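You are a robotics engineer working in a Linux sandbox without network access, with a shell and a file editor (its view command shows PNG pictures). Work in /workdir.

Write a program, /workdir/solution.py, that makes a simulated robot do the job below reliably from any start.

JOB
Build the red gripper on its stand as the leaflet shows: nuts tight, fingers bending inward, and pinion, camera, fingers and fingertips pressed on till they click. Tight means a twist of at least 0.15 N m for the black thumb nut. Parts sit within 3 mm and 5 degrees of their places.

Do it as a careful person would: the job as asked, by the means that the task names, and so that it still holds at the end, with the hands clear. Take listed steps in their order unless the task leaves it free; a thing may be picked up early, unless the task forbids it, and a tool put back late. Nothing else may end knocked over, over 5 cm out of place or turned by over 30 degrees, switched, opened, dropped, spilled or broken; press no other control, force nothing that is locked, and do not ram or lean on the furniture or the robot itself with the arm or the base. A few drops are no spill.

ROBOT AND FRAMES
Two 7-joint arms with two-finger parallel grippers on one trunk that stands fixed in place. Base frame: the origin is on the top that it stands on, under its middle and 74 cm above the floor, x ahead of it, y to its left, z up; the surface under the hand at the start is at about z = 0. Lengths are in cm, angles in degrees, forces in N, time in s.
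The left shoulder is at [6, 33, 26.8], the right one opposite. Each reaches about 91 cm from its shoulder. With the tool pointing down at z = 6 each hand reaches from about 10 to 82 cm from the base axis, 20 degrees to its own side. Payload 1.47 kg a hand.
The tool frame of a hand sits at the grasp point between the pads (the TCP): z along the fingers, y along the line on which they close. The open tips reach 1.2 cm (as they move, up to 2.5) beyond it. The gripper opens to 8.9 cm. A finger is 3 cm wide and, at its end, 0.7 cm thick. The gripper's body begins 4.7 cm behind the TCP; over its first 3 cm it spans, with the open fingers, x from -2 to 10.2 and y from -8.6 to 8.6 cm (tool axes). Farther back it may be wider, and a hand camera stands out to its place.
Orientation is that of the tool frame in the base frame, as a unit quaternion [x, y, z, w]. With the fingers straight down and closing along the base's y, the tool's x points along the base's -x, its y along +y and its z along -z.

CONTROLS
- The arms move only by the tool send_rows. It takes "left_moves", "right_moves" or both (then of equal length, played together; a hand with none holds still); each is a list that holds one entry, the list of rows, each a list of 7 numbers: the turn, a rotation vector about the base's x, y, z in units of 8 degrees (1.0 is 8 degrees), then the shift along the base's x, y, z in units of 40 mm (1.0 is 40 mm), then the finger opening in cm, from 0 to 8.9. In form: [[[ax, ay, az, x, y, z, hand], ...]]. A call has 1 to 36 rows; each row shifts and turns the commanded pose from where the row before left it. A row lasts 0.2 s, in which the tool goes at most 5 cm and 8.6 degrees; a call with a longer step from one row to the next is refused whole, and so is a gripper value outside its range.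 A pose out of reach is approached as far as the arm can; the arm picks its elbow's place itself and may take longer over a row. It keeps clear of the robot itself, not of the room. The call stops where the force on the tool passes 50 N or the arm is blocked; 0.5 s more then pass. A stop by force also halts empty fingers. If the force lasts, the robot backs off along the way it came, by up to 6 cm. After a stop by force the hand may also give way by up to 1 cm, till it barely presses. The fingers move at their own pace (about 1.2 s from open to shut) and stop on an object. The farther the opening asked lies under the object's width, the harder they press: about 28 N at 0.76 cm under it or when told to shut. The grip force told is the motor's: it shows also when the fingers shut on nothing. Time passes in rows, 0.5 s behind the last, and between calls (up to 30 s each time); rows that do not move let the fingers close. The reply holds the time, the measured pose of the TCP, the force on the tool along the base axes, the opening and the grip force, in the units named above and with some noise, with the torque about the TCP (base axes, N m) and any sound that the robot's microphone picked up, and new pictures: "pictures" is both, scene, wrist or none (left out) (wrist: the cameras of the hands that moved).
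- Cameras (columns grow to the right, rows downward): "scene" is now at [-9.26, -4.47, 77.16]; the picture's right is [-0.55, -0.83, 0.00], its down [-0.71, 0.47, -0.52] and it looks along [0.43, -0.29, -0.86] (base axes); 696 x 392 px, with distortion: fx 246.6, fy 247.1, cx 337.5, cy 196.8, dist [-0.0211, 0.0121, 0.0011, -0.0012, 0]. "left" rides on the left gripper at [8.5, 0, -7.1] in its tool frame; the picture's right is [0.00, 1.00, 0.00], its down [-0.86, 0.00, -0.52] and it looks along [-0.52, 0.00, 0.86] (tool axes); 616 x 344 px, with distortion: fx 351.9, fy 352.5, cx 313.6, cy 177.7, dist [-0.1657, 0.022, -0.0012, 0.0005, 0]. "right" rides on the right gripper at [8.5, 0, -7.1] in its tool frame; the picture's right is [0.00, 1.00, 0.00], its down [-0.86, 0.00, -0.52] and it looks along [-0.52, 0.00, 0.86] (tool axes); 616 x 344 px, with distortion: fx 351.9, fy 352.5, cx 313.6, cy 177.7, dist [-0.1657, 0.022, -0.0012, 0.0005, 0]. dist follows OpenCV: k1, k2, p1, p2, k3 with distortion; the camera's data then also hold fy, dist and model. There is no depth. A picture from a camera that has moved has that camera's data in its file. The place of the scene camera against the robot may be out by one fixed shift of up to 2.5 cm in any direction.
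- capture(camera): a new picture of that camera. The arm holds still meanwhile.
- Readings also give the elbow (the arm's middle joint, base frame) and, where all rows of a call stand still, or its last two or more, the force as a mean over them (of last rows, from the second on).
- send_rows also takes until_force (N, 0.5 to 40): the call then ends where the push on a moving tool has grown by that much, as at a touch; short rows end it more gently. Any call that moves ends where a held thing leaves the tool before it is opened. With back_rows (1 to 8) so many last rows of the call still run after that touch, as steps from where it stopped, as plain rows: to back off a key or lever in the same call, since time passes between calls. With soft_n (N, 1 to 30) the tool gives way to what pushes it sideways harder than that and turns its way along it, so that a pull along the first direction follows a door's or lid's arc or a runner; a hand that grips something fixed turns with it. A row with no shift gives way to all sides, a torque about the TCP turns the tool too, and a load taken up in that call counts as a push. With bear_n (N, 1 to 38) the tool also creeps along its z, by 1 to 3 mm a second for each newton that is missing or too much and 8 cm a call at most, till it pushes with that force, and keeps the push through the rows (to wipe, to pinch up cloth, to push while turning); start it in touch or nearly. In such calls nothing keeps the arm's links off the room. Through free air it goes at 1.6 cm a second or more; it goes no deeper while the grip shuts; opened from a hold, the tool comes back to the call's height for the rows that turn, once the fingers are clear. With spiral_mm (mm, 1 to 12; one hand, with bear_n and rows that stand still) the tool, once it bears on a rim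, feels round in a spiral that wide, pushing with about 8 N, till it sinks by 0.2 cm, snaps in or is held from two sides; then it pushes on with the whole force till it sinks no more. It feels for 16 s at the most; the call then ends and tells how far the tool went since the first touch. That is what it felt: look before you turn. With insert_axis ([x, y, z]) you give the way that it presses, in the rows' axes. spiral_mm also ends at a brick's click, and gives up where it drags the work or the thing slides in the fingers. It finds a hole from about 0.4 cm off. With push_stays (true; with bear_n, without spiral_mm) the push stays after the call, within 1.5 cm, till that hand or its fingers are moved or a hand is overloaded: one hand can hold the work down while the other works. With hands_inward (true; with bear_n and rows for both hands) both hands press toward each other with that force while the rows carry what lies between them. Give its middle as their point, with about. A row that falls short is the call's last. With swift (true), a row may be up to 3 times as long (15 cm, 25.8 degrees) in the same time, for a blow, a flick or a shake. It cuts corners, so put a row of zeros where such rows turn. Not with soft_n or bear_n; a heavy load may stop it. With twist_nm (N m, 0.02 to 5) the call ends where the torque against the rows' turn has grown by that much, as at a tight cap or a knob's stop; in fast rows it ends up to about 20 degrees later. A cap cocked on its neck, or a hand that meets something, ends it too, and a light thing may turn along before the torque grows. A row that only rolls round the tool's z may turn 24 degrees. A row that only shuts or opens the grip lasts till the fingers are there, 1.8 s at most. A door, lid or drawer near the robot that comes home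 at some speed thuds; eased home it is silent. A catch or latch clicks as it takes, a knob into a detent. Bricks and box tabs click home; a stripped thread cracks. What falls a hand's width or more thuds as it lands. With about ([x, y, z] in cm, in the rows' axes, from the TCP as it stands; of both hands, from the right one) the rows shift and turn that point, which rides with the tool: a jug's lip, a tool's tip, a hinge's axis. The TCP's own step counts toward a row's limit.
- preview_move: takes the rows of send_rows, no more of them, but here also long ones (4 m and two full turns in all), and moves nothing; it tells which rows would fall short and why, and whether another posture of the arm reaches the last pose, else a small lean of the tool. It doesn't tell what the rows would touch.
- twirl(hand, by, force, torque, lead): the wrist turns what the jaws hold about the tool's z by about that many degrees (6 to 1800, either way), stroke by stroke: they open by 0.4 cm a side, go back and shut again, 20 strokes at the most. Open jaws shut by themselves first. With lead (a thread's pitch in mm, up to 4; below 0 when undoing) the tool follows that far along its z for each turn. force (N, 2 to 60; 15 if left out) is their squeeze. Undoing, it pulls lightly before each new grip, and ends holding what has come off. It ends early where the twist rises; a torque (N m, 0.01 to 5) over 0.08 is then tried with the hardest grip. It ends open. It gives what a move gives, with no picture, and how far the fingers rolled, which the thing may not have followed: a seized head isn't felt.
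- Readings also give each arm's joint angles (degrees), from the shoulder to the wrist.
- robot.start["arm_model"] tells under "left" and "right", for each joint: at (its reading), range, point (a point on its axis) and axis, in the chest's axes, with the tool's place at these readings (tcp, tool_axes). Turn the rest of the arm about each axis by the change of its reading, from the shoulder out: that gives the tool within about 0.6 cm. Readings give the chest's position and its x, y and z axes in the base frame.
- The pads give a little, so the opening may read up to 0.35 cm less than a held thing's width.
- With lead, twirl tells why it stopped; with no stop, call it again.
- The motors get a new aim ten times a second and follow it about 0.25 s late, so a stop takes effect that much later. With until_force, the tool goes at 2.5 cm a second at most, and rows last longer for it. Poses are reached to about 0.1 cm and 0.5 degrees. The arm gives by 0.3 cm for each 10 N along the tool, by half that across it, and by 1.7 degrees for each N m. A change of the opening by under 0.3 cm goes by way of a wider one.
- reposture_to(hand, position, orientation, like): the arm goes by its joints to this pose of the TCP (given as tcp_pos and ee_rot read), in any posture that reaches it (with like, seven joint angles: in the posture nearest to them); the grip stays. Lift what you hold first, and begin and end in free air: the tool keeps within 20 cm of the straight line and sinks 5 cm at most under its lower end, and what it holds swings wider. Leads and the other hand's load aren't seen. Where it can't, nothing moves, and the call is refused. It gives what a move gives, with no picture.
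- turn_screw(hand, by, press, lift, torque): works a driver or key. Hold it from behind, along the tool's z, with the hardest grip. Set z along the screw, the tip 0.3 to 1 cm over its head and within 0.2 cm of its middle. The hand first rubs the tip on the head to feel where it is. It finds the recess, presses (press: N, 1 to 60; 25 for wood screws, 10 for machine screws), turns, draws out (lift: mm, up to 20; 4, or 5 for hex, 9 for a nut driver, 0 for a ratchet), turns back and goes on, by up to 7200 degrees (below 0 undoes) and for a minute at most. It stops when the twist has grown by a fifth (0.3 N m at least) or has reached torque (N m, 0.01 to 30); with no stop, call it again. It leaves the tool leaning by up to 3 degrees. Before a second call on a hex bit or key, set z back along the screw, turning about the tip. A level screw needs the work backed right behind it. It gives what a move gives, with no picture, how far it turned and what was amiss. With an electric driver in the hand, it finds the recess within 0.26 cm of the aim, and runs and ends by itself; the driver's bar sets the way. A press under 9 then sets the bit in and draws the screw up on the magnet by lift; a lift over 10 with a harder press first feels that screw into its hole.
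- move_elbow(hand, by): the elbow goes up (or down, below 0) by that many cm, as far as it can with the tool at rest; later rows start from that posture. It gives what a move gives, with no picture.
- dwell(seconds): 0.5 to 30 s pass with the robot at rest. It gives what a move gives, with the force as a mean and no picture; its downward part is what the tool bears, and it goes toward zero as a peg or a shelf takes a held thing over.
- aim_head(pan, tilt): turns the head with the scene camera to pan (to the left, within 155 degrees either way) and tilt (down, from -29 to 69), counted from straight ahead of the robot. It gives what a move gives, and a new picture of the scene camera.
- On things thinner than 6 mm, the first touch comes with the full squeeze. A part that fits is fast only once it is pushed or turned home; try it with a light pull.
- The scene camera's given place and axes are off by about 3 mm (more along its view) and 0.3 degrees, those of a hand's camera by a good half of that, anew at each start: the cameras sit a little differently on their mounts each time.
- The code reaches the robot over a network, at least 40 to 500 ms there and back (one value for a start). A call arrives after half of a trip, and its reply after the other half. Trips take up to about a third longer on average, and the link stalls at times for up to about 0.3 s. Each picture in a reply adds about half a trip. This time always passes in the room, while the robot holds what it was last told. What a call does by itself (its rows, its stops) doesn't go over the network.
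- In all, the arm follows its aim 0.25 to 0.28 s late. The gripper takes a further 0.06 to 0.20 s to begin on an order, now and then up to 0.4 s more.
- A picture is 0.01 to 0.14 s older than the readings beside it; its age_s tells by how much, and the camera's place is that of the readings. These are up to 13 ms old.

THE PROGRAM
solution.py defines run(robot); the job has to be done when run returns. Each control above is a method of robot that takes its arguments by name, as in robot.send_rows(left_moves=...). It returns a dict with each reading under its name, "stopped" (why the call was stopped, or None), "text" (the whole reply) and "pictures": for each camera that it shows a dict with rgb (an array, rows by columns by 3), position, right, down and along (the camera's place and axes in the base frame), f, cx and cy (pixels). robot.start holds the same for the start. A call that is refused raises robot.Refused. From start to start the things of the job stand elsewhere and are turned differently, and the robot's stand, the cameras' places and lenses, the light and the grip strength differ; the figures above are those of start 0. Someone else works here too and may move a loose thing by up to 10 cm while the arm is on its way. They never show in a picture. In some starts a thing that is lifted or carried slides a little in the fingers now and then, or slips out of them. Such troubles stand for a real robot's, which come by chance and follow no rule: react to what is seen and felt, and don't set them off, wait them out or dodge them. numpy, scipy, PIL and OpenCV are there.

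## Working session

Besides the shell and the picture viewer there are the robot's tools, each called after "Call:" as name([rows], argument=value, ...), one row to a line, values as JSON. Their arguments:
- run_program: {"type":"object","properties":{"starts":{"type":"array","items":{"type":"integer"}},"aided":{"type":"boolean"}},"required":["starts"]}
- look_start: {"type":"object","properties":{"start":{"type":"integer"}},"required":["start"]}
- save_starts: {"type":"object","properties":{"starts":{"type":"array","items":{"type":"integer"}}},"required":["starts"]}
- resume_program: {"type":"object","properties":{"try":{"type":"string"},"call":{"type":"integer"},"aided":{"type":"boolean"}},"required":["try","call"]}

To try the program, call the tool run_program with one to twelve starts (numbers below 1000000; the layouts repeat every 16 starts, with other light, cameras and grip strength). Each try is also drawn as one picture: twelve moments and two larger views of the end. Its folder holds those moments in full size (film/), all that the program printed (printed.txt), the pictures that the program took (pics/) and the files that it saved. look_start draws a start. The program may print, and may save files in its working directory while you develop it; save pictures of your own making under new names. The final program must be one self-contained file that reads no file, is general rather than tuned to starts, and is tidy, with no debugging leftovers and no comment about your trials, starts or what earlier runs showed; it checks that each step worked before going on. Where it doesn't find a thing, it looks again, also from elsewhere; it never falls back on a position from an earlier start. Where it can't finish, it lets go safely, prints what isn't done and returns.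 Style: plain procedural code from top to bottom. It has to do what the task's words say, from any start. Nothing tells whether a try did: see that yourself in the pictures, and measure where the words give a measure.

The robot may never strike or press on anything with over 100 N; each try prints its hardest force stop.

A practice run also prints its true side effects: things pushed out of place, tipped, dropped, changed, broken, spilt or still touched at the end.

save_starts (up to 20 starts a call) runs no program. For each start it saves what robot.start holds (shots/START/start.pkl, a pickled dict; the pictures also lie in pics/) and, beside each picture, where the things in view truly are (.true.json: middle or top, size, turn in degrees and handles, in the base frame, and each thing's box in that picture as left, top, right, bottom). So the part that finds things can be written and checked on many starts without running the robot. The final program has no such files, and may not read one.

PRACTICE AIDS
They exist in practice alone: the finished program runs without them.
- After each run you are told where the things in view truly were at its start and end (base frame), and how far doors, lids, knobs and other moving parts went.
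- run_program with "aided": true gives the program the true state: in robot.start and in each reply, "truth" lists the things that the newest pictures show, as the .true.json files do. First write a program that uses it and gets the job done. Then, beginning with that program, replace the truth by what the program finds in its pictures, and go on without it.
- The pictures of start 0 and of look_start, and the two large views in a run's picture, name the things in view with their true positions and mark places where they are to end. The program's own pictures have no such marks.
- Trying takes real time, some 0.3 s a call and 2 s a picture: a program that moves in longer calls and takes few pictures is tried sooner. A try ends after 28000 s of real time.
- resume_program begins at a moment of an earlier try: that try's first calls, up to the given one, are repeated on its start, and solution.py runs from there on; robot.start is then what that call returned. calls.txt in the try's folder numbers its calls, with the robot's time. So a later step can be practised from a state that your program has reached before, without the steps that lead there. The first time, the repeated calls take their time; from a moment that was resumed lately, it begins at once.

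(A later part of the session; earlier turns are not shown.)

```bash
cd /workdir; ls; wc -l src/*.py; cat dev/devtail.py; cat dev/build.py
```

```text
dev
pics
runs
shots
solution.py
src
start0
v
   138 src/10_geom.py
    73 src/20_models.py
   125 src/30_edges.py
   168 src/40_kin.py
    93 src/45_move.py
   142 src/47_travel.py
    96 src/50_bench.py
   438 src/55_find.py
   263 src/60_grasp.py
   146 src/61_astray.py
    80 src/62_search.py
   606 src/65_work.py
    78 src/90_run.py
  2446 total

import pickle, time, base64, zlib, traceback
np.set_printoptions(precision=3, suppress=True, linewidth=220)
_LOG = open('log.txt', 'w'); _W = [None]; _N = [0]; _PIC = [0]
def _fmt(a):
    if isinstance(a, (float, np.floating)): return f'{a:.3f}'
    if isinstance(a, (list, tuple)): return '(' + ' '.join(map(_fmt, a)) + ')'
    if isinstance(a, np.ndarray) and a.shape == (7,): return str(a.round().astype(int))
    return str(a).replace('\n', ' | ')
def log(*a): print(f"{_W[0].read['time']:.0f} #{_N[0]}", *map(_fmt, a), file=_LOG, flush=True)
def extra(r): return [l for l in r['text'].split('\n') if not l.startswith(('time','left_','right_','chest','head pan'))], {a: b for a, b in r.items() if not a.startswith(('time','left_','right_','chest','head pan','text','pictures'))}
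_order = order; _VIEWS = open('views.pkl', 'wb'); _look = look; _CALLS = open('texts.txt', 'w')
def order(w, name, **k):
    _W[0] = w; _N[0] += 1
    try: r = _order(w, name, **k)
    except w.robot.Refused as e:
        log('REFUSED', name, str(e)[:200]); _N[0] -= 1; raise
    if name != 'capture':
        print(_N[0], name, {a: b for a, b in k.items() if 'moves' not in a and a not in ('position', 'orientation', 'like')}, r['text'].replace('\n', ' | '), file=_CALLS, flush=True)
    if r.get('stopped') and 'until_force' not in k: log('STOP', name, r['stopped'])
    return r
def look(w, hand):
    v = _look(w, hand)
    pickle.dump(dict(n=_N[0], view={a: (cv2.imencode('.png', b)[1] if a == 'rgb' else b) for a, b in v.items() if a != 'tone'}, held=w.held,
                     things=[(t['kind'], t['pose'], t.get('built')) for t in w.things]), _VIEWS); _VIEWS.flush()
    return v
def checkpoint(w, steps, number):
    robot = w.robot; del w.robot; read = w.read; w.read = {a: b for a, b in read.items() if a != 'pictures'}; over = w.overviews; w.overviews = []
    open(f'cp{number}_{_N[0]}.pkl', 'wb').write(zlib.compress(pickle.dumps((w, steps, _N[0], robot.start['pictures'] if False else None))))
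    w.robot, w.read, w.overviews = robot, read, over
    log('=== STEP', number, steps[number]['kind'], 'cpu', time.process_time())
    if number >= STOP_AT: raise SystemExit
_run = run
def run(robot):
    try:
        if RESUME:
            w, steps, _N[0], _ = pickle.loads(zlib.decompress(base64.b64decode(RESUME))); w.robot = robot; w.read.update(robot.start); _W[0] = w
            for s in steps: s['costs'] = {}
            for a, b in dict(refuted=[], looked=[], dropped=set(), missing=[]).items(): w.__dict__.setdefault(a, b)
            build(w, steps); stand_back(w, steps); report(steps)
        else: _run(robot)
    except SystemExit: pass
    except Exception: log(traceback.format_exc()); print(traceback.format_exc()[-600:])
    log('END')
# practice only: let go of parts on purpose, to exercise the recovery
DROP = 0; _PLAN = [None]; _DICE = [None]; _TRUTH = [None]
def _drop(w, where):
    hand = w.held['hand']; g = w.grip[hand]; _PLAN[0] = None
    log('FORCED', where, w.held['kind'], tool(w, hand)[:3, 3])
    set_grip(w, hand, w.held['opening'] + 0.8); set_grip(w, hand, g)
_mount, _withdraw, _follow_leg, _bring = mount, withdraw, follow_leg, bring
def mount(w, step):
    if _DICE[0] is None: _DICE[0] = np.random.default_rng(int(abs(w.stand['pose'][:2, 3].sum()) * 1e6))
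    _PLAN[0] = _DICE[0].choice(['lift', 'carry', 'stand'], p=[0.45, 0.25, 0.3]) if _DICE[0].random() < DROP else None
    return _mount(w, step)
def withdraw(w, stance):
    _withdraw(w, stance)
    if w.held and _PLAN[0] == 'lift': _drop(w, 'lift')
def follow_leg(w, hand, start, end, pose, limit):
    if w.held and _PLAN[0] == 'carry':
        middle = start + (end - start) * _DICE[0].uniform(0.2, 0.9)
        _PLAN[0] = None
        if _follow_leg(w, hand, start, middle, None, limit): _drop(w, 'carry'); start = middle
    return _follow_leg(w, hand, start, end, pose, limit)
def bring(w, step):
    stance = _bring(w, step)
    if stance and w.held and _PLAN[0] == 'stand': _drop(w, 'stand')
    return stance
_look2 = look
def look(w, hand):
    v = _look2(w, hand)
    if w.read.get('truth') and w.dropped: print(_N[0], 'TRUTH', w.read['truth'], file=_CALLS, flush=True)
    return v
# build.py dev [stop_at] [checkpoint file] | final
import sys,glob,re,base64,os
src=''.join(open(f).read().strip('\n')+'\n\n\n' for f in sorted(glob.glob('/workdir/src/*.py'))).rstrip('\n')+'\n'
if sys.argv[1]=='final':
    src=''.join(l for l in src.splitlines(True) if not re.match(r'\s*(log|checkpoint)\(',l))
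else:
    src+=open('/workdir/dev/devtail.py').read()+f"DROP={os.environ.get('DROP',0)}\nSTOP_AT={sys.argv[2] if len(sys.argv)>2 else 99}\nRESUME={base64.b64encode(open(sys.argv[3],'rb').read()) if len(sys.argv)>3 else None}\n"
compile(src,'solution.py','exec'); open('/workdir/solution.py','w').write(src)
```

```bash
cd /workdir; cat src/61_astray.py; cat src/62_search.py
```

```text
# ---------------------------------------------------------------- finding a dropped part, however it lies

def compare(view, earlier):
    """Notes in the view what has changed since an earlier picture from the same place."""
    now, (height, width) = view["tone"], view["tone"].shape[:2]
    points = on_level(dict(view, pose=view["told"]), np.dstack(np.meshgrid(np.arange(width), np.arange(height))), HOUSING_TOP)
    spots = project(dict(earlier, pose=earlier["told"]), points).reshape(height, width, 2)
    spots += cv2.phaseCorrelate(now.sum(2), sample(earlier["tone"], spots).sum(2), cv2.createHanningWindow((width, height), cv2.CV_32F))[0]
    then = sample(earlier["tone"], spots)
    then *= np.median(now / then, axis=(0, 1))
    excess = norm(np.maximum(0, np.maximum(now - cv2.dilate(then, np.ones((3, 3))), cv2.erode(then, np.ones((3, 3))) - now)))
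    view["changed"] = morph(morph(cv2.GaussianBlur(excess, (0, 0), 1) > 0.45, cv2.MORPH_OPEN, 3), cv2.MORPH_CLOSE, 5)
    view["news"] = (now - then) * cv2.GaussianBlur(np.float32(grown(view["changed"], 5)), (0, 0), 1.5)[..., None]
    return view


def known_scene(w, view):
    """For each pixel: how far off the nearest known surface is, the number of its thing (-1: none), and if it counts."""
    (height, width), eye = view["tone"].shape[:2], view["pose"][:3, 3]
    ground = on_level(view, np.dstack(np.meshgrid(np.arange(0.5, width, 2), np.arange(0.5, height, 2))), 0)
    reach, owner = norm(ground - eye), np.full(len(ground), -1)
    rays = (ground - eye) / reach[:, None]
    for number, thing in enumerate(w.things):
        for solid in thing["obstacles"]:
            near = np.flatnonzero(norm(np.cross(rays, (solid["low"] + solid["high"]) / 2 - eye)) < norm(solid["high"] - solid["low"]) / 2)
            slopes = rays[near] @ solid["planes"][:, :3].T + 1e-9
            cuts = -(solid["planes"] @ [*eye, 1]) / slopes
            first = np.where(slopes < 0, cuts, 0).max(1)
            hit = first < np.minimum(np.where(slopes > 0, cuts, 999).min(1), reach[near])
            reach[near[hit]], owner[near[hit]] = first[hit], number
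    spread = lambda layer: layer.reshape(-1, (width + 1) // 2).repeat(2, 0).repeat(2, 1)[:height, :width]
    stripe = np.abs(carry(inverse(w.bench), ground)[:, 1] - w.stripe) < 1.2
    return spread(reach), spread(owner), spread(stripe), spread(open_bench(w, view, ground))


def weigh(w, view, kind):
    """Notes in the view which pixels may show the dropped part, and for each a vote for or against it."""
    light, blue, green = np.moveaxis(shades(view["rgb"], 0.8) - w.bench_shade[view["hand"]], -1, 0)
    tints, (reach, owner, stripe, counts) = tints_of(light, blue, green), known_scene(w, view)
    tinted = lambda kind: np.any([tints[name] for name in TINTS[kind]], axis=0)
    bare = (np.abs(blue) < 0.11) & (np.abs(green) < 0.1) & (np.abs(light + 0.1) < 0.4) & (owner < 0)
    if "changed" in view:
        foreign, against = view["changed"] & ~bare, bare | ~view["changed"] & ~tinted(kind)
    else:
        known = bare | (np.abs(blue) < 0.07) & (np.abs(green) < 0.1) & (np.abs(light + 0.5) < 0.5) | stripe & tints["yellow"]
        for number, thing in enumerate(w.things):
            known |= grown(owner == number, 3) & (thing.get("built") or tinted(thing["kind"]))
        foreign, against = morph(tinted(kind) & ~known, cv2.MORPH_OPEN, 3), bare
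    slope = norm(np.dstack(np.gradient(view.get("news", view["tone"]), axis=(0, 1))))
    votes = foreign * (0.5 + 0.5 * tinted(kind)) - against + 1.5 * grown(foreign, 2) * slope ** 2 / (slope ** 2 + 0.15)
    votes = np.pad(cv2.GaussianBlur(np.float32(votes * counts), (0, 0), 1.2)[1:-1, 1:-1], 1)
    return dict(view, foreign=foreign & counts, votes=np.dstack([votes, np.float32(reach)]))


def votes_for(views, points):
    total = -9.0 * (points[..., 2] < -0.15)
    for view in views:
        vote, reach = np.moveaxis(sample(view["votes"], project(view, points)), -1, 0)
        total += vote * (norm(points - view["pose"][:3, 3]) < reach + 0.3)
    return total


def rough_poses(w, kind, views, places):
    """Poses near these places at which the part gets the most votes from the views, the best first."""
    dice = np.random.default_rng(0)
    spots = dice.choice(places, (400, 500)) * [1, 1, 0] + dice.uniform([-16, -16, 0], [16, 16, stack_top(w) + 3], (400, 500, 3))
    order = np.argsort(-votes_for(views, spots).ravel() * dice.uniform(0.7, 1, 200000))
    seeds, middle = spots.reshape(-1, 3)[order[:100 + len(SHAPES[kind]["points"]) // 2]], middle_of(kind, np.eye(4))
    points = dice.choice(SHAPES[kind]["points"], 80) - middle
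    merit = lambda turns, shifts: votes_for(views, points @ turns.transpose(0, 2, 1) + shifts[:, None]).mean(1)
    turns = Rotation.from_quat(dice.normal(size=(12000, 4))).as_matrix()
    shifts = dice.choice(seeds, 12000) - 0.7 * np.einsum("nij,nj->ni", turns, dice.choice(points, 12000))
    merits = merit(turns, shifts)
    for size in np.geomspace(1, 0.1, 150):
        best = np.argsort(-merits)[:int(300 + 1200 * size ** 3)]
        turns, shifts, merits = turns[best], shifts[best], merits[best]
        new_turns = Rotation.from_rotvec(dice.normal(size=shifts.shape) * 0.2 * size).as_matrix() @ turns
        new_shifts = shifts + dice.normal(size=shifts.shape) * size * (0.2 + 0.06 * norm(points).max())
        new_merits = merit(new_turns, new_shifts)
        better = new_merits > merits
        turns[better], shifts[better], merits[better] = new_turns[better], new_shifts[better], new_merits[better]
    kept = []
    for k in np.argsort(-merits):
        pose = nudge(shifts[k] - turns[k] @ middle)
        pose[:3, :3] = turns[k]
        if merits[k] > max(0.4, 0.6 * merits.max()) and len(kept) < 30 and not any(alike(kind, pose, other) for other in kept):
            kept.append(pose)
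    return kept


def alike(kind, first, second):
    """Whether these two poses of the part look about the same."""
    offsets = inverse(first) @ second @ np.array(symmetries(kind))
    turned = np.trace(offsets[:, :3, :3], axis1=1, axis2=2).max() < 1 + 2 * np.cos(np.radians(20))
    return not turned and norm(middle_of(kind, first) - middle_of(kind, second)) < 0.8


def fit_freely(w, views, kind, pose):
    """Fits all six freedoms of a part to the views; each of them may be a little out."""
    middle, backs = nudge(middle_of(kind, pose)), [inverse(view["pose"]) for view in views]
    placed = lambda n: middle @ nudge(n[:3], n[3:6]) @ inverse(middle) @ pose
    blockers = [(SHAPES[thing["kind"]]["planes"], thing["pose"]) for thing in w.things if norm(thing["pose"][:2, 3] - pose[:2, 3]) < 18]
    numbers, support = fit([(dict(view, tone=view.get("news", view["tone"])), SHAPES[kind], blockers) for view in views],
                           lambda n, k: nudge((*n[6 + 2 * k:8 + 2 * k], 0)) @ backs[k] @ placed(n), np.zeros(6 + 2 * len(views)),
                           [0.5] * 3 + [15] * 3 + [0.03] * 2 * len(views), (8, 6, 4, 3, 2, 1.5))
    return placed(numbers), support


def credit(w, views, kind, pose):
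    """How well a pose of the part goes with the votes, the foreign pixels around it and the room that is there."""
    points, shown, around = carry(pose, SHAPES[kind]["points"]), 0, 1
    for view in views:
        outlines = [project(view, carry(pose, solid.reshape(-1, 3))) for solid in SHAPES[kind]["solids"]]
        cover = paint(np.zeros(view["foreign"].shape, np.uint8), 0, 1, outlines)
        shown, around = shown + (view["foreign"] & grown(cover, 1)).sum(), around + (view["foreign"] & grown(cover, 14)).sum()
    inside = depth_in([solid["planes"] for thing in w.things for solid in thing["obstacles"]], points) < -0.15
    inside &= depth_in(POCKETS, carry(inverse(w.stand["pose"]), points)) > 0.15
    return 0.1 * votes_for(views, points).mean() / len(views) + 0.4 * shown / around - 2 * (inside | (points[:, 2] < -0.2)).mean()


def find_astray(w, kind, views, places):
    """Adds the dropped part to the loose things if the views bear out a pose for it; returns the likeliest place, if any."""
    views = [weigh(w, dict(view, pose=inverse(stand_drift(w, view)) @ view["pose"]), kind) for view in views]
    fits = [fit_freely(w, views, kind, pose) for pose in rough_poses(w, kind, views, places)]
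    if not fits:
        return None
    score, pose = max(((support + credit(w, views, kind, pose), pose) for pose, support in fits), key=lambda pair: pair[0])
    pose = min(pose @ np.array(symmetries(kind)), key=tilt_of)
    witnesses = sum(clear_sight(w, view, carry(pose, SHAPES[kind]["corners"])).mean() > 0.5 for view in views)
    log("  astray?", kind, middle_of(kind, pose), pose[:3, 2], score, credit(w, views, kind, pose), witnesses, len(fits))
    if (score > 0.7 and witnesses > 1) if "changed" in views[0] else (score > 0.9 and witnesses > 2):
        add_thing(w, dict(kind=kind, pose=pose, score=1.3, scores={}, merit=9, sharpness=12, perched=True))
    return middle_of(kind, pose)


def check_stand(w, kind):
    """Takes the pictures of the stand over again, and looks for a dropped part in what has changed."""
    views = []
    for earlier in w.before:
        use_arm(w, earlier["hand"])
        view = look_from(w, earlier["stance"])
        if view:
            views.append(compare(view, earlier))
    if len(views) > 1:
        find_astray(w, kind, views, [w.stand["pose"][:3, 3]])
    return views
# ---------------------------------------------------------------- looking again

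def candidates(w, kind):
    """The loose parts of this kind: first one that has been dropped, then the surest and nearest."""
    return sorted([thing for thing in loose_things(w) if thing["kind"] == kind and thing["score"] > 0.8],
                  key=lambda thing: 0.004 * apart(thing, w.stand) - thing["score"] - thing.get("perched", 0))


def peer(w, spot, eyes):
    """A picture of this spot from above and from another side than those of the eyes, or None."""
    solids, poses = [solid for thing in built_things(w) for solid in thing["obstacles"]], []
    column = np.array([[*spot[:2], z] for z in np.arange(max(1.0, spot[2]), 17, 0.5)])
    buried = np.flatnonzero(depth_in([solid["planes"] for solid in solids], column) < 0.4)
    target, walls = column[[buried.max(initial=-1) + 1]], [solid["planes"] for solid in w.fixed + solids]
    for distance, slope, yaw in product((23, 30), (0, 18, 36, 50), range(0, 360, 30)):
        eye = frame(*target[0], yaw) @ DOWN @ nudge(turn=(0, 31 - slope, 0)) @ nudge(-MOUNT[:3, 3]) @ MOUNT @ frame(z=-distance)
        if not hidden(walls, target, eye[:3, 3], 0.3)[0]:
            repeats = sum(norm(eye[:3, 3] - other) < 12 for other in eyes)
            poses.append(dict(pose=eye @ inverse(MOUNT), width=WIDE, cost=distance / 4 + abs(slope - 12) / 12 + 6 * repeats))
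    options = [stance for hand in OTHER for stance in stances(w, hand, poses, rise=0, slack=0) if stance["room"] > 1.8]
    for stance in sorted(options, key=lambda stance: stance["cost"] + effort(w, stance))[:3]:
        use_arm(w, stance["hand"])
        if w.grip[stance["hand"]] < WIDE and step_clear(w, stance["hand"], WIDE):
            set_grip(w, stance["hand"], WIDE)
        if travel(w, stance["hand"], stance["pose"], stance["angles"]):
            return look(w, stance["hand"])
    return None


def step_clear(w, hand, opening):
    """Whether the fingers can open this far where the hand is now."""
    return room_for_hand(w, hand, tool(w, hand), hand_balls(opening), surroundings(w))[0] > 0.3


def suspects(w, kind):
    """The places where a missing part of this kind may be, each with a rank: the lower, the likelier."""
    hints = [place for lost, place in w.hints[::-1] if lost == kind]
    spots = [(0.2 * age - 0.5, place) for age, place in enumerate(hints)]
    spots += [(rank + 0.7, place + frame(yaw=yaw)[:3, 0] * 9) for rank, place in spots for yaw in range(0, 360, 90)]
    spots += [(0.9 - thing["scores"].get(kind, 0) + 0.4 * (thing["sharpness"] > 14), thing["pose"][:3, 3])
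              for thing in loose_things(w) if thing["scores"].get(kind, 0) > 0.5 and not among(thing, candidates(w, kind))]
    size = np.ptp(SHAPES[kind]["corners"], axis=0).max()
    spots += [(0.3 + abs(np.log(norm((lump["high"] - lump["low"])[:2]) / (1.4 * size + 2))) / 2,
               (lump["high"] + lump["low"]) / [2, 2, np.inf]) for lump in w.clutter]
    cells = bench_cells(w)
    unseen = morph(w.ground == 0, cv2.MORPH_OPEN, 3)[tuple(np.int32((cells[:, :2] - GRID[0, 0, :2]) * 2).T)]
    spots += [(0.5, cell) for cell in cells[unseen]]
    remote = lambda place: min([norm((place - hint)[:2]) / 25 for hint in hints] or [norm(place[:2] - w.stand["pose"][:2, 3]) / 70])
    return [(rank + remote(place), place) for rank, place in spots if on_bench(w, place)]


def look_for(w, kind):
    """Looks for one more part of this kind, first in the likeliest places and then all over the bench."""
    known, views, guess = len(candidates(w, kind)), [], None
    w.tipped.add(kind)
    for view in check_stand(w, kind) if kind in w.dropped else ():
        notice(w, view)
    for _ in range(18):
        if len(candidates(w, kind)) > known:
            return True
        ranks = suspects(w, kind) + [(-1.7, guess)] * (guess is not None)
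        ranks = [(rank + 0.8 * sum(norm((place - other)[:2]) < 4 for other in w.looked), place) for rank, place in ranks]
        if not ranks:
            break
        place = min(ranks, key=lambda pair: pair[0])[1]
        view = peer(w, place, [view["pose"][:3, 3] for view in views])
        w.looked.append(place)
        log("  peer", kind, place, view is not None)
        if view:
            views.append(view)
            notice(w, view)
            if kind in w.dropped and len(views) > 1 and len(candidates(w, kind)) <= known:
                guess = find_astray(w, kind, views[-6:], [place for lost, place in w.hints if lost == kind])
    if len(candidates(w, kind)) > known:
        return True
    for view in sweep(w, 20, bench_cells(w), (0, 90, -90, 160), 4):
        notice(w, view)
        if len(candidates(w, kind)) > known:
            return True
    return False
```

```bash
cd /workdir; cat src/65_work.py | head -330
```

```text
# ---------------------------------------------------------------- measuring against the stand

def built_blockers(w, skip=None):
    return [(SHAPES[thing["kind"]]["planes"], thing["pose"]) for thing in w.things if thing.get("built") and thing is not skip]


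def shift_built(w, drift):
    """Moves the stand's known place, and all that is on it, to where this arm's camera has it."""
    drift = nudge(drift[:3, 3], turn_between(np.eye(4), drift))
    for thing in [thing for thing in w.things if thing.get("built") or thing.get("perched")]:
        thing["pose"] = drift @ thing["pose"]
        add_thing(w, thing)


def stack_top(w):
    return max(solid["high"][2] for thing in w.things if thing.get("built") for solid in thing["obstacles"])


def look_from(w, stance):
    """A picture from this stance with the fingers wide open, or None if the arm can't get there."""
    hand = stance["hand"]
    if not travel(w, hand, stance["pose"], stance["angles"]):
        return None
    if w.grip[hand] < WIDE:
        set_grip(w, hand, WIDE)
    return dict(look(w, hand), stance=stance)


def stand_views(w, hand):
    """Pictures of the stand from above, with the wrist rolled to three sides."""
    grips = [dict(pose=w.stand["pose"] @ frame(0, 0, stack_top(w) + 8, yaw) @ DOWN, width=WIDE, cost=0) for yaw in range(0, 360, 30)]
    options = stances(w, hand, grips, rise=0, slack=0)
    rolls = () if not options else (-115, 0, 115) if joints(w, hand)[6] < 0 else (115, 0, -115)
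    chosen = [min(options, key=lambda stance: abs(stance["angles"][6] - roll) + 10 * stance["cost"]) for roll in rolls]
    return [view for view in (look_from(w, stance) for stance in chosen) if view]


def calibrate(w, hand, views):
    """Finds how the hand's camera really sits, from its pictures of the stand."""
    place = lambda n, k: inverse(views[k]["told"] @ nudge(n[:3], n[3:6])) @ w.stand["pose"] @ frame(n[6], n[7], 0, n[8])
    numbers, support = fit([(view, STAND, built_blockers(w, w.stand)) for view in views], place, np.zeros(9),
                           [0.1] * 3 + [0.1] * 3 + [0.5, 0.5, 0.5], (12, 8, 5, 3, 2, 1.5, 1.5))
    log("calibrate", hand, len(views), numbers, support, w.stand["pose"][:3, 3])
    if len(views) > 1 and support > 0.4:
        w.correction[hand] = nudge(numbers[:3], numbers[3:6])
        w.calibrated.add(hand)
        shift_built(w, w.stand["pose"] @ frame(numbers[6], numbers[7], 0, numbers[8]) @ inverse(w.stand["pose"]))


def sight_stand(w, view):
    """Takes the stand's place from this view; False if the view doesn't bear it out."""
    blockers, pose = built_blockers(w, w.stand), w.stand["pose"]
    if w.held:
        blockers.append((SHAPES[w.held["kind"]]["planes"], view["tool"] @ w.held["in_hand"]))
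    level = frame(*pose[:2, 3], 0, yaw_of(pose))
    placed = lambda n: level @ nudge(n[:3], n[3:])
    numbers, support = fit([(view, STAND, blockers)], lambda n, k: inverse(view["pose"]) @ placed(n), np.zeros(6),
                           [0.2, 0.2, 0.02, 0.02, 0.02, 0.2], (6, 4, 2, 1.5, 1.5))
    log("  stand", placed(numbers)[:3, 3], numbers, support)
    if support > 0.35:
        shift_built(w, placed(numbers) @ inverse(pose))
    return support > 0.35


def sight_built(w, view, thing, spread, model=None):
    """Fits a part on the stand, with this much play along and about its own axes; returns the numbers and their support."""
    blockers, pose = built_blockers(w, thing), thing["pose"]
    if w.held:
        blockers.append((SHAPES[w.held["kind"]]["planes"], view["tool"] @ w.held["in_hand"]))
    scene, place = (view, model or SHAPES[thing["kind"]], blockers), lambda n, k: inverse(view["pose"]) @ pose @ frame(*n)
    guesses = [np.array([along, 0, 0, 0.0]) for along in ((0, -0.2, 0.2, -0.4, 0.4) if thing["kind"] in SLIDING else (0,))]
    numbers, support = max((fit([scene], place, guess, spread) for guess in guesses), key=lambda pair: pair[1] - 0.2 * abs(pair[0][0]))
    log("  built", thing["kind"], numbers, support)
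    return numbers, support


def sight_load(w, view, spread, guess=np.zeros(6)):
    """Fits the held part; spread tells how far it may have moved along and about the base's axes as the hand has them."""
    pose = view["tool"] @ w.held["in_hand"]
    pivot = frame(*carry(pose, w.held["point"]), np.degrees(np.arctan2(-view["tool"][0, 1], view["tool"][1, 1])))
    placed = lambda n: pivot @ nudge(n[:3], n[3:]) @ inverse(pivot) @ pose
    numbers, support = fit([(view, SHAPES[w.held["kind"]], built_blockers(w))], lambda n, k: inverse(view["pose"]) @ placed(n),
                           guess, spread, (9, 6, 4, 3, 2, 1.5, 1.5))
    return inverse(view["tool"]) @ placed(numbers), numbers, support


def fix_load(w, view):
    """Notes exactly where the part is between the fingers, if this view shows it."""
    in_hand, numbers, support = sight_load(w, view, [0.3, 0.1, 1e-4, 1e-4, 1e-4, 1e-4 if w.held["kind"] in ROUND else 2])
    log("  load", w.held["kind"], numbers, support)
    if support > 0.28:
        w.held.update(in_hand=in_hand, fixed=True)


def load_moved(w, view, step):
    """Whether the held part has slid or turned in the fingers; if so, notes how it lies in them now."""
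    if not w.held["fixed"]:
        fix_load(w, view)
    numbers, support = sight_load(w, view, [0.3, 1e-3, 1e-3, 1e-3, 1e-3, 1e-3])[1:]
    log("  load", w.held["kind"], numbers, support)
    slid = abs(numbers[0]) > 0.22 + 0.05 * step["slides"]
    if not slid and support > 0.32:
        return False
    pitches = np.arange(-48, 49, 4 if w.held["width"] > 4.5 else 12)
    fits = [sight_load(w, view, [0.3, 1e-3, 0.15, 1e-3, 5, 1e-3], np.array([along, 0, up, 0, pitch, 0]))
            for along, up, pitch in product((0, -0.5, 0.5), (0, -0.5), pitches)]
    in_hand, numbers, best = max(fits, key=lambda found: found[2] - 0.001 * abs(found[1][4]) - 0.05 * norm(found[1][:3]))
    log("SLID", slid, numbers, best)
    if not slid and best < max(0.35, support + 0.15 + 0.05 * step["slides"]):
        return False
    w.held.update(in_hand=in_hand, slid=w.held["slid"] + 1)
    step["slides"] += 1
    return True


# ---------------------------------------------------------------- picking up and setting down

def holding(w):
    """Whether a part is still between the fingers; where one has slipped out, notes the place."""
    if w.held and opening_of(w, w.held["hand"]) < w.held["opening"] - 0.4:
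        log("LOST", w.held["kind"], tool(w, w.held["hand"])[:3, 3])
        kind, start, end = w.held["kind"], w.held["origin"], tool(w, w.held["hand"])[:3, 3]
        w.hints += [(kind, place * [1, 1, 0]) for place in np.linspace(end, start, 1 + int(norm((end - start)[:2]) / 9 + 0.5))[::-1]]
        w.dropped.add(kind)
        w.missing.append(kind)
        w.held, w.looked = None, []
    return w.held is not None


def open_for(w, stance):
    opening = min(WIDE, stance["width"] + stance["slack"] + 2 * np.clip(stance["room"] - 0.25, 0, 0.6))
    if not -0.4 < w.grip[stance["hand"]] - opening < 0.1:
        set_grip(w, stance["hand"], opening)


def hover(w, stance):
    hand = stance["hand"]
    use_arm(w, hand)
    if hand not in w.calibrated or len(w.before) < 2:
        views = stand_views(w, hand)
        w.before = views if len(w.before) < 2 else w.before
        if hand not in w.calibrated:
            calibrate(w, hand, views)
    if not step_clear(w, hand, stance["width"] + 2):
        step_out(w, hand)
    open_for(w, stance)
    return travel(w, hand, stance["top"], stance["top_angles"])


def descend(w, stance, beyond=0.0, force=5):
    """Down along the stance's way in, till it is there or touches something; returns how far short it has stopped."""
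    hand, top = stance["hand"], stance["top"]
    if norm(w.aim[hand][:3, 3] - top[:3, 3]) > 0.7 or norm(turn_between(w.aim[hand], top)) > 4:
        glide(w, hand, top)
    distances = [*np.linspace(stance["rise"], 0.9, int(min(stance["rise"] * 2, 26)))[1:], 0.5, 0.25, 0.08, 0]
    distances += list(np.arange(-0.1, -beyond, -0.1))
    play(w, hand, [backed(stance["pose"], distance, stance["plumb"]) for distance in distances], until_force=force)
    log("  down", bool(w.read["stopped"]), tool(w, hand)[:3, 3] - stance["pose"][:3, 3])
    return norm((tool(w, hand) - stance["pose"])[:3, 3])


def withdraw(w, stance):
    """Back along the stance's way in, from where the hand is."""
    hand = stance["hand"]
    left = max(1.0, norm(stance["top"][:3, 3] - w.aim[hand][:3, 3]))
    play(w, hand, [backed(w.aim[hand], share * left, stance["plumb"]) for share in eased(left, 1.6)])


def lose(w, thing):
    """Gives up the known place of a part that may have shifted."""
    forget(w, thing)
    w.hints.append((thing["kind"], middle_of(thing["kind"], thing["pose"])))
    w.missing.append(thing["kind"])


def grasp(w, thing, stance, home):
    """From above the part: goes down, grips it and, unless it is home already, lifts it. False if it isn't in the hand then."""
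    hand, width, kind = stance["hand"], stance["width"], thing["kind"]
    open_for(w, stance)
    if descend(w, stance) < 0.45:
        opening = w.grip[hand]
        set_grip(w, hand, max(0, width - 1.5))
        log("  grip", opening_of(w, hand), w.read[hand + "_grasp_force"], w.read[hand + "_wrist_force"])
        if -0.45 < opening_of(w, hand) - width < 0.3:
            view = look(w, hand)
            moved, point = view["tool"] @ inverse(stance["pose"]), carry(thing["pose"], stance["point"])
            gripped = frame(*carry(moved, point)[:2], 0, yaw_of(moved)) @ frame(*-point[:2]) @ thing["pose"]
            w.held = dict(kind=kind, hand=hand, width=width, opening=opening_of(w, hand), point=stance["point"], origin=point,
                          in_hand=inverse(view["tool"]) @ gripped, fixed=False, slid=0)
            fix_load(w, view)
            forget(w, thing)
        else:
            set_grip(w, hand, opening)
    if w.held and home:
        w.held["home"] = stance
        return True
    w.heard = ""
    if w.held and thing.get("perched"):
        glide(w, hand, raised(w.aim[hand], stance["rise"]), 0.5, until_force=15)
        if not holding(w) or tool(w, hand)[2, 3] > stance["pose"][2, 3] + stance["rise"] - 1:
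            return holding(w)
        set_grip(w, hand, opening)
        w.held = None
    if not w.held:
        w.shunned.append((hand, stance["top_angles"]))
        if thing.get("perched"):
            lose(w, thing)
    withdraw(w, stance)
    return holding(w)


def let_go(w, stance):
    hand = stance["hand"]
    set_grip(w, hand, w.held["opening"] + np.clip(0.45 + 2 * (stance["room"] - 0.1), 0.55, 1.1))
    w.held = None
    withdraw(w, stance)


def free_spots(w, hand):
    """Places on the bench with much room around them that are handy for this arm."""
    cells = GRID[::4, ::4].reshape(-1, 3)
    room = cv2.distanceTransform(np.uint8(w.ground < 0), cv2.DIST_L2, 5)[::4, ::4].ravel() / 2 + 2
    for height in (0.5, 9):
        room = np.minimum(room, gaps(np.c_[cells + [0, 0, height], np.zeros(len(cells))][:, None], surroundings(w), 11.0))
    far = {side: norm(cells[:, :2] - SHOULDERS[side]) for side in OTHER}
    score = (room - 0.05 * norm(cells - w.stand["pose"][:3, 3]) - 0.3 * np.maximum(0, np.abs(far[hand] - 42) - 14)
             - 0.05 * np.maximum(0, far[OTHER[hand]] - 60) - 99 * ~on_bench(w, cells, 8))
    for _ in range(6):
        spot = cells[score.argmax()]
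        if room[score.argmax()] > 0.5 * np.ptp(SHAPES[w.held["kind"]]["corners"], axis=0).max() + 1.5:
            yield spot, score.max()
        score[norm(cells - spot) < 8] = -999


def set_down(w, step):
    """Puts the held part on the bench, as upright as may be, where it is easy to take again."""
    hand, kind, in_hand = w.held["hand"], w.held["kind"], w.held["in_hand"]
    way = setting(kind, in_hand, w.held["width"]) or setting(kind, in_hand, w.held["width"], 1.5)
    if way is None:
        return False
    rest, grip = way
    places = [(frame(*spot[:2], 0, yaw) @ frame(*-middle_of(kind, rest)[:2]), score)
              for spot, score in free_spots(w, hand) for yaw in range(0, 360, 30)]
    options = stances(w, hand, [dict(pose=place @ grip, width=w.held["width"], cost=-score / 2, part=place @ rest)
                                for place, score in places], plumb=0.9)[:16:2]
    for stance in options:
        again = plan_pick(w, step, dict(kind=kind, pose=stance["part"]))
        stance["total"] = stance["cost"] + (again["total"] if again else 99)
        if again and (again["direct"] or again["tilt"] < tilt_of(rest) - 30):
            stance["total"] -= 20
            break
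    for stance in sorted(options, key=lambda stance: stance.get("total", 99))[:4]:
        log("set down", kind, stance["part"][:3, 3], tilt_of(rest), stance["angles"], stance["cost"], stance.get("total"))
        if holding(w) and travel(w, hand, stance["top"], stance["top_angles"]) and holding(w):
            if load_moved(w, look(w, hand), step):
                return set_down(w, step)
            if descend(w, stance, 0.45) < 1.2 and holding(w):
                let_go(w, stance)
                step["moves"] += 1
                add_thing(w, dict(kind=kind, pose=stance["part"], score=1.3, scores={kind: 1.3}, merit=0.9, sharpness=0))
                return True
            withdraw(w, stance)
    return False


def doubt(thing):
    thing.update(score=thing["score"] - 0.3, merit=thing["merit"] - 0.5)


def lies_home(step, thing):
    """Whether a dropped part has fallen into its own place."""
    if not thing.get("perched") or thing["kind"] != step["kind"] or "base" not in step:
        return False
    offset = inverse(goal_of(step)) @ thing["pose"]
    return (tilt_of(offset) < 7 and norm(offset[:2, 3]) < 0.25 and offset[2, 3] < step["depth"] - 0.2
            and abs(wrap(yaw_of(offset), period_of(step["kind"]))) < 6)


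def sight_perched(w, view, thing):
    """Corrects the place of a dropped part by a view from above it."""
    sight_stand(w, view)
    pose, support = fit_standing([view], SHAPES[thing["kind"]], thing["pose"], built_blockers(w), (0.15, 0.15, 1), (5, 3, 2, 1.5))
    log("  perched", (pose - thing["pose"])[:2, 3], support)
    if support > 0.35:
        thing["pose"] = pose
    return add_thing(w, thing)


def pick_up(w, step, thing, stance):
    """Looks at the part from above it and takes it in about this stance; returns the exact one, or None if that failed."""
    hand, kind = stance["hand"], thing["kind"]
    log("fetch", kind, hand, thing["pose"][:2, 3], tilt_of(thing["pose"]), thing["score"], stance["key"], stance["angles"], stance["direct"], stance["total"], stance["room"])
    if not hover(w, stance):
        return None
    view = look(w, hand)
    seen = [sight_perched(w, view, thing)] if thing.get("perched") else notice(w, view)
    seen = [part for part in seen if part["kind"] == kind and apart(part, thing) < 1.5]
    log("  seen", [(t["pose"][:2, 3], t.get("agreement"), t.get("support"), t.get("marks")) for t in seen])
    if not seen:
        doubt(thing)
        w.refuted.append(thing)
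        w.shunned.append((hand, stance["top_angles"]))
        return None
    exact = plan_pick(w, step, seen[0], stance)
    if exact and exact["total"] < stance["total"] + 4 and np.abs(exact["top_angles"] - joints(w, hand)).max() < 35:
        return exact if grasp(w, seen[0], exact, exact["direct"] and lies_home(step, seen[0])) else None
    return None


def push_out(w, thing, stance):
    hand = stance["hand"]
    log("push", thing["kind"], hand, thing["pose"][:2, 3], stance["shove"], stance["pose"][:3, 2], stance["angles"], stance["room"])
    if hover(w, stance):
        set_grip(w, hand, 0)
        if descend(w, stance) < 0.45:
            glide(w, hand, nudge(stance["shove"]) @ stance["pose"], 0.4, until_force=5)
            log("  pushed", tool(w, hand)[:3, 3] - stance["pose"][:3, 3], w.read["stopped"])
            thing["pose"] = nudge(0.93 * (tool(w, hand) - stance["pose"])[:3, 3] * [1, 1, 0]) @ thing["pose"]
            add_thing(w, thing).update(merit=0.9, sharpness=0)
        w.shunned.append((hand, stance["top_angles"]))
        withdraw(w, stance)


def make_room(w, step, thing):
    """For a part that can't be gripped where it lies: pushes it out, or puts a neighbour aside. False if neither would help."""
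    things, distance = w.things, lambda other: norm(other["pose"][:2, 3] - thing["pose"][:2, 3])
    near = sorted([other for other in things if other["kind"] in PINCHES and not other.get("built") and 0 < distance(other) < 14], key=distance)
    for count in range(len(near) + 1):
```

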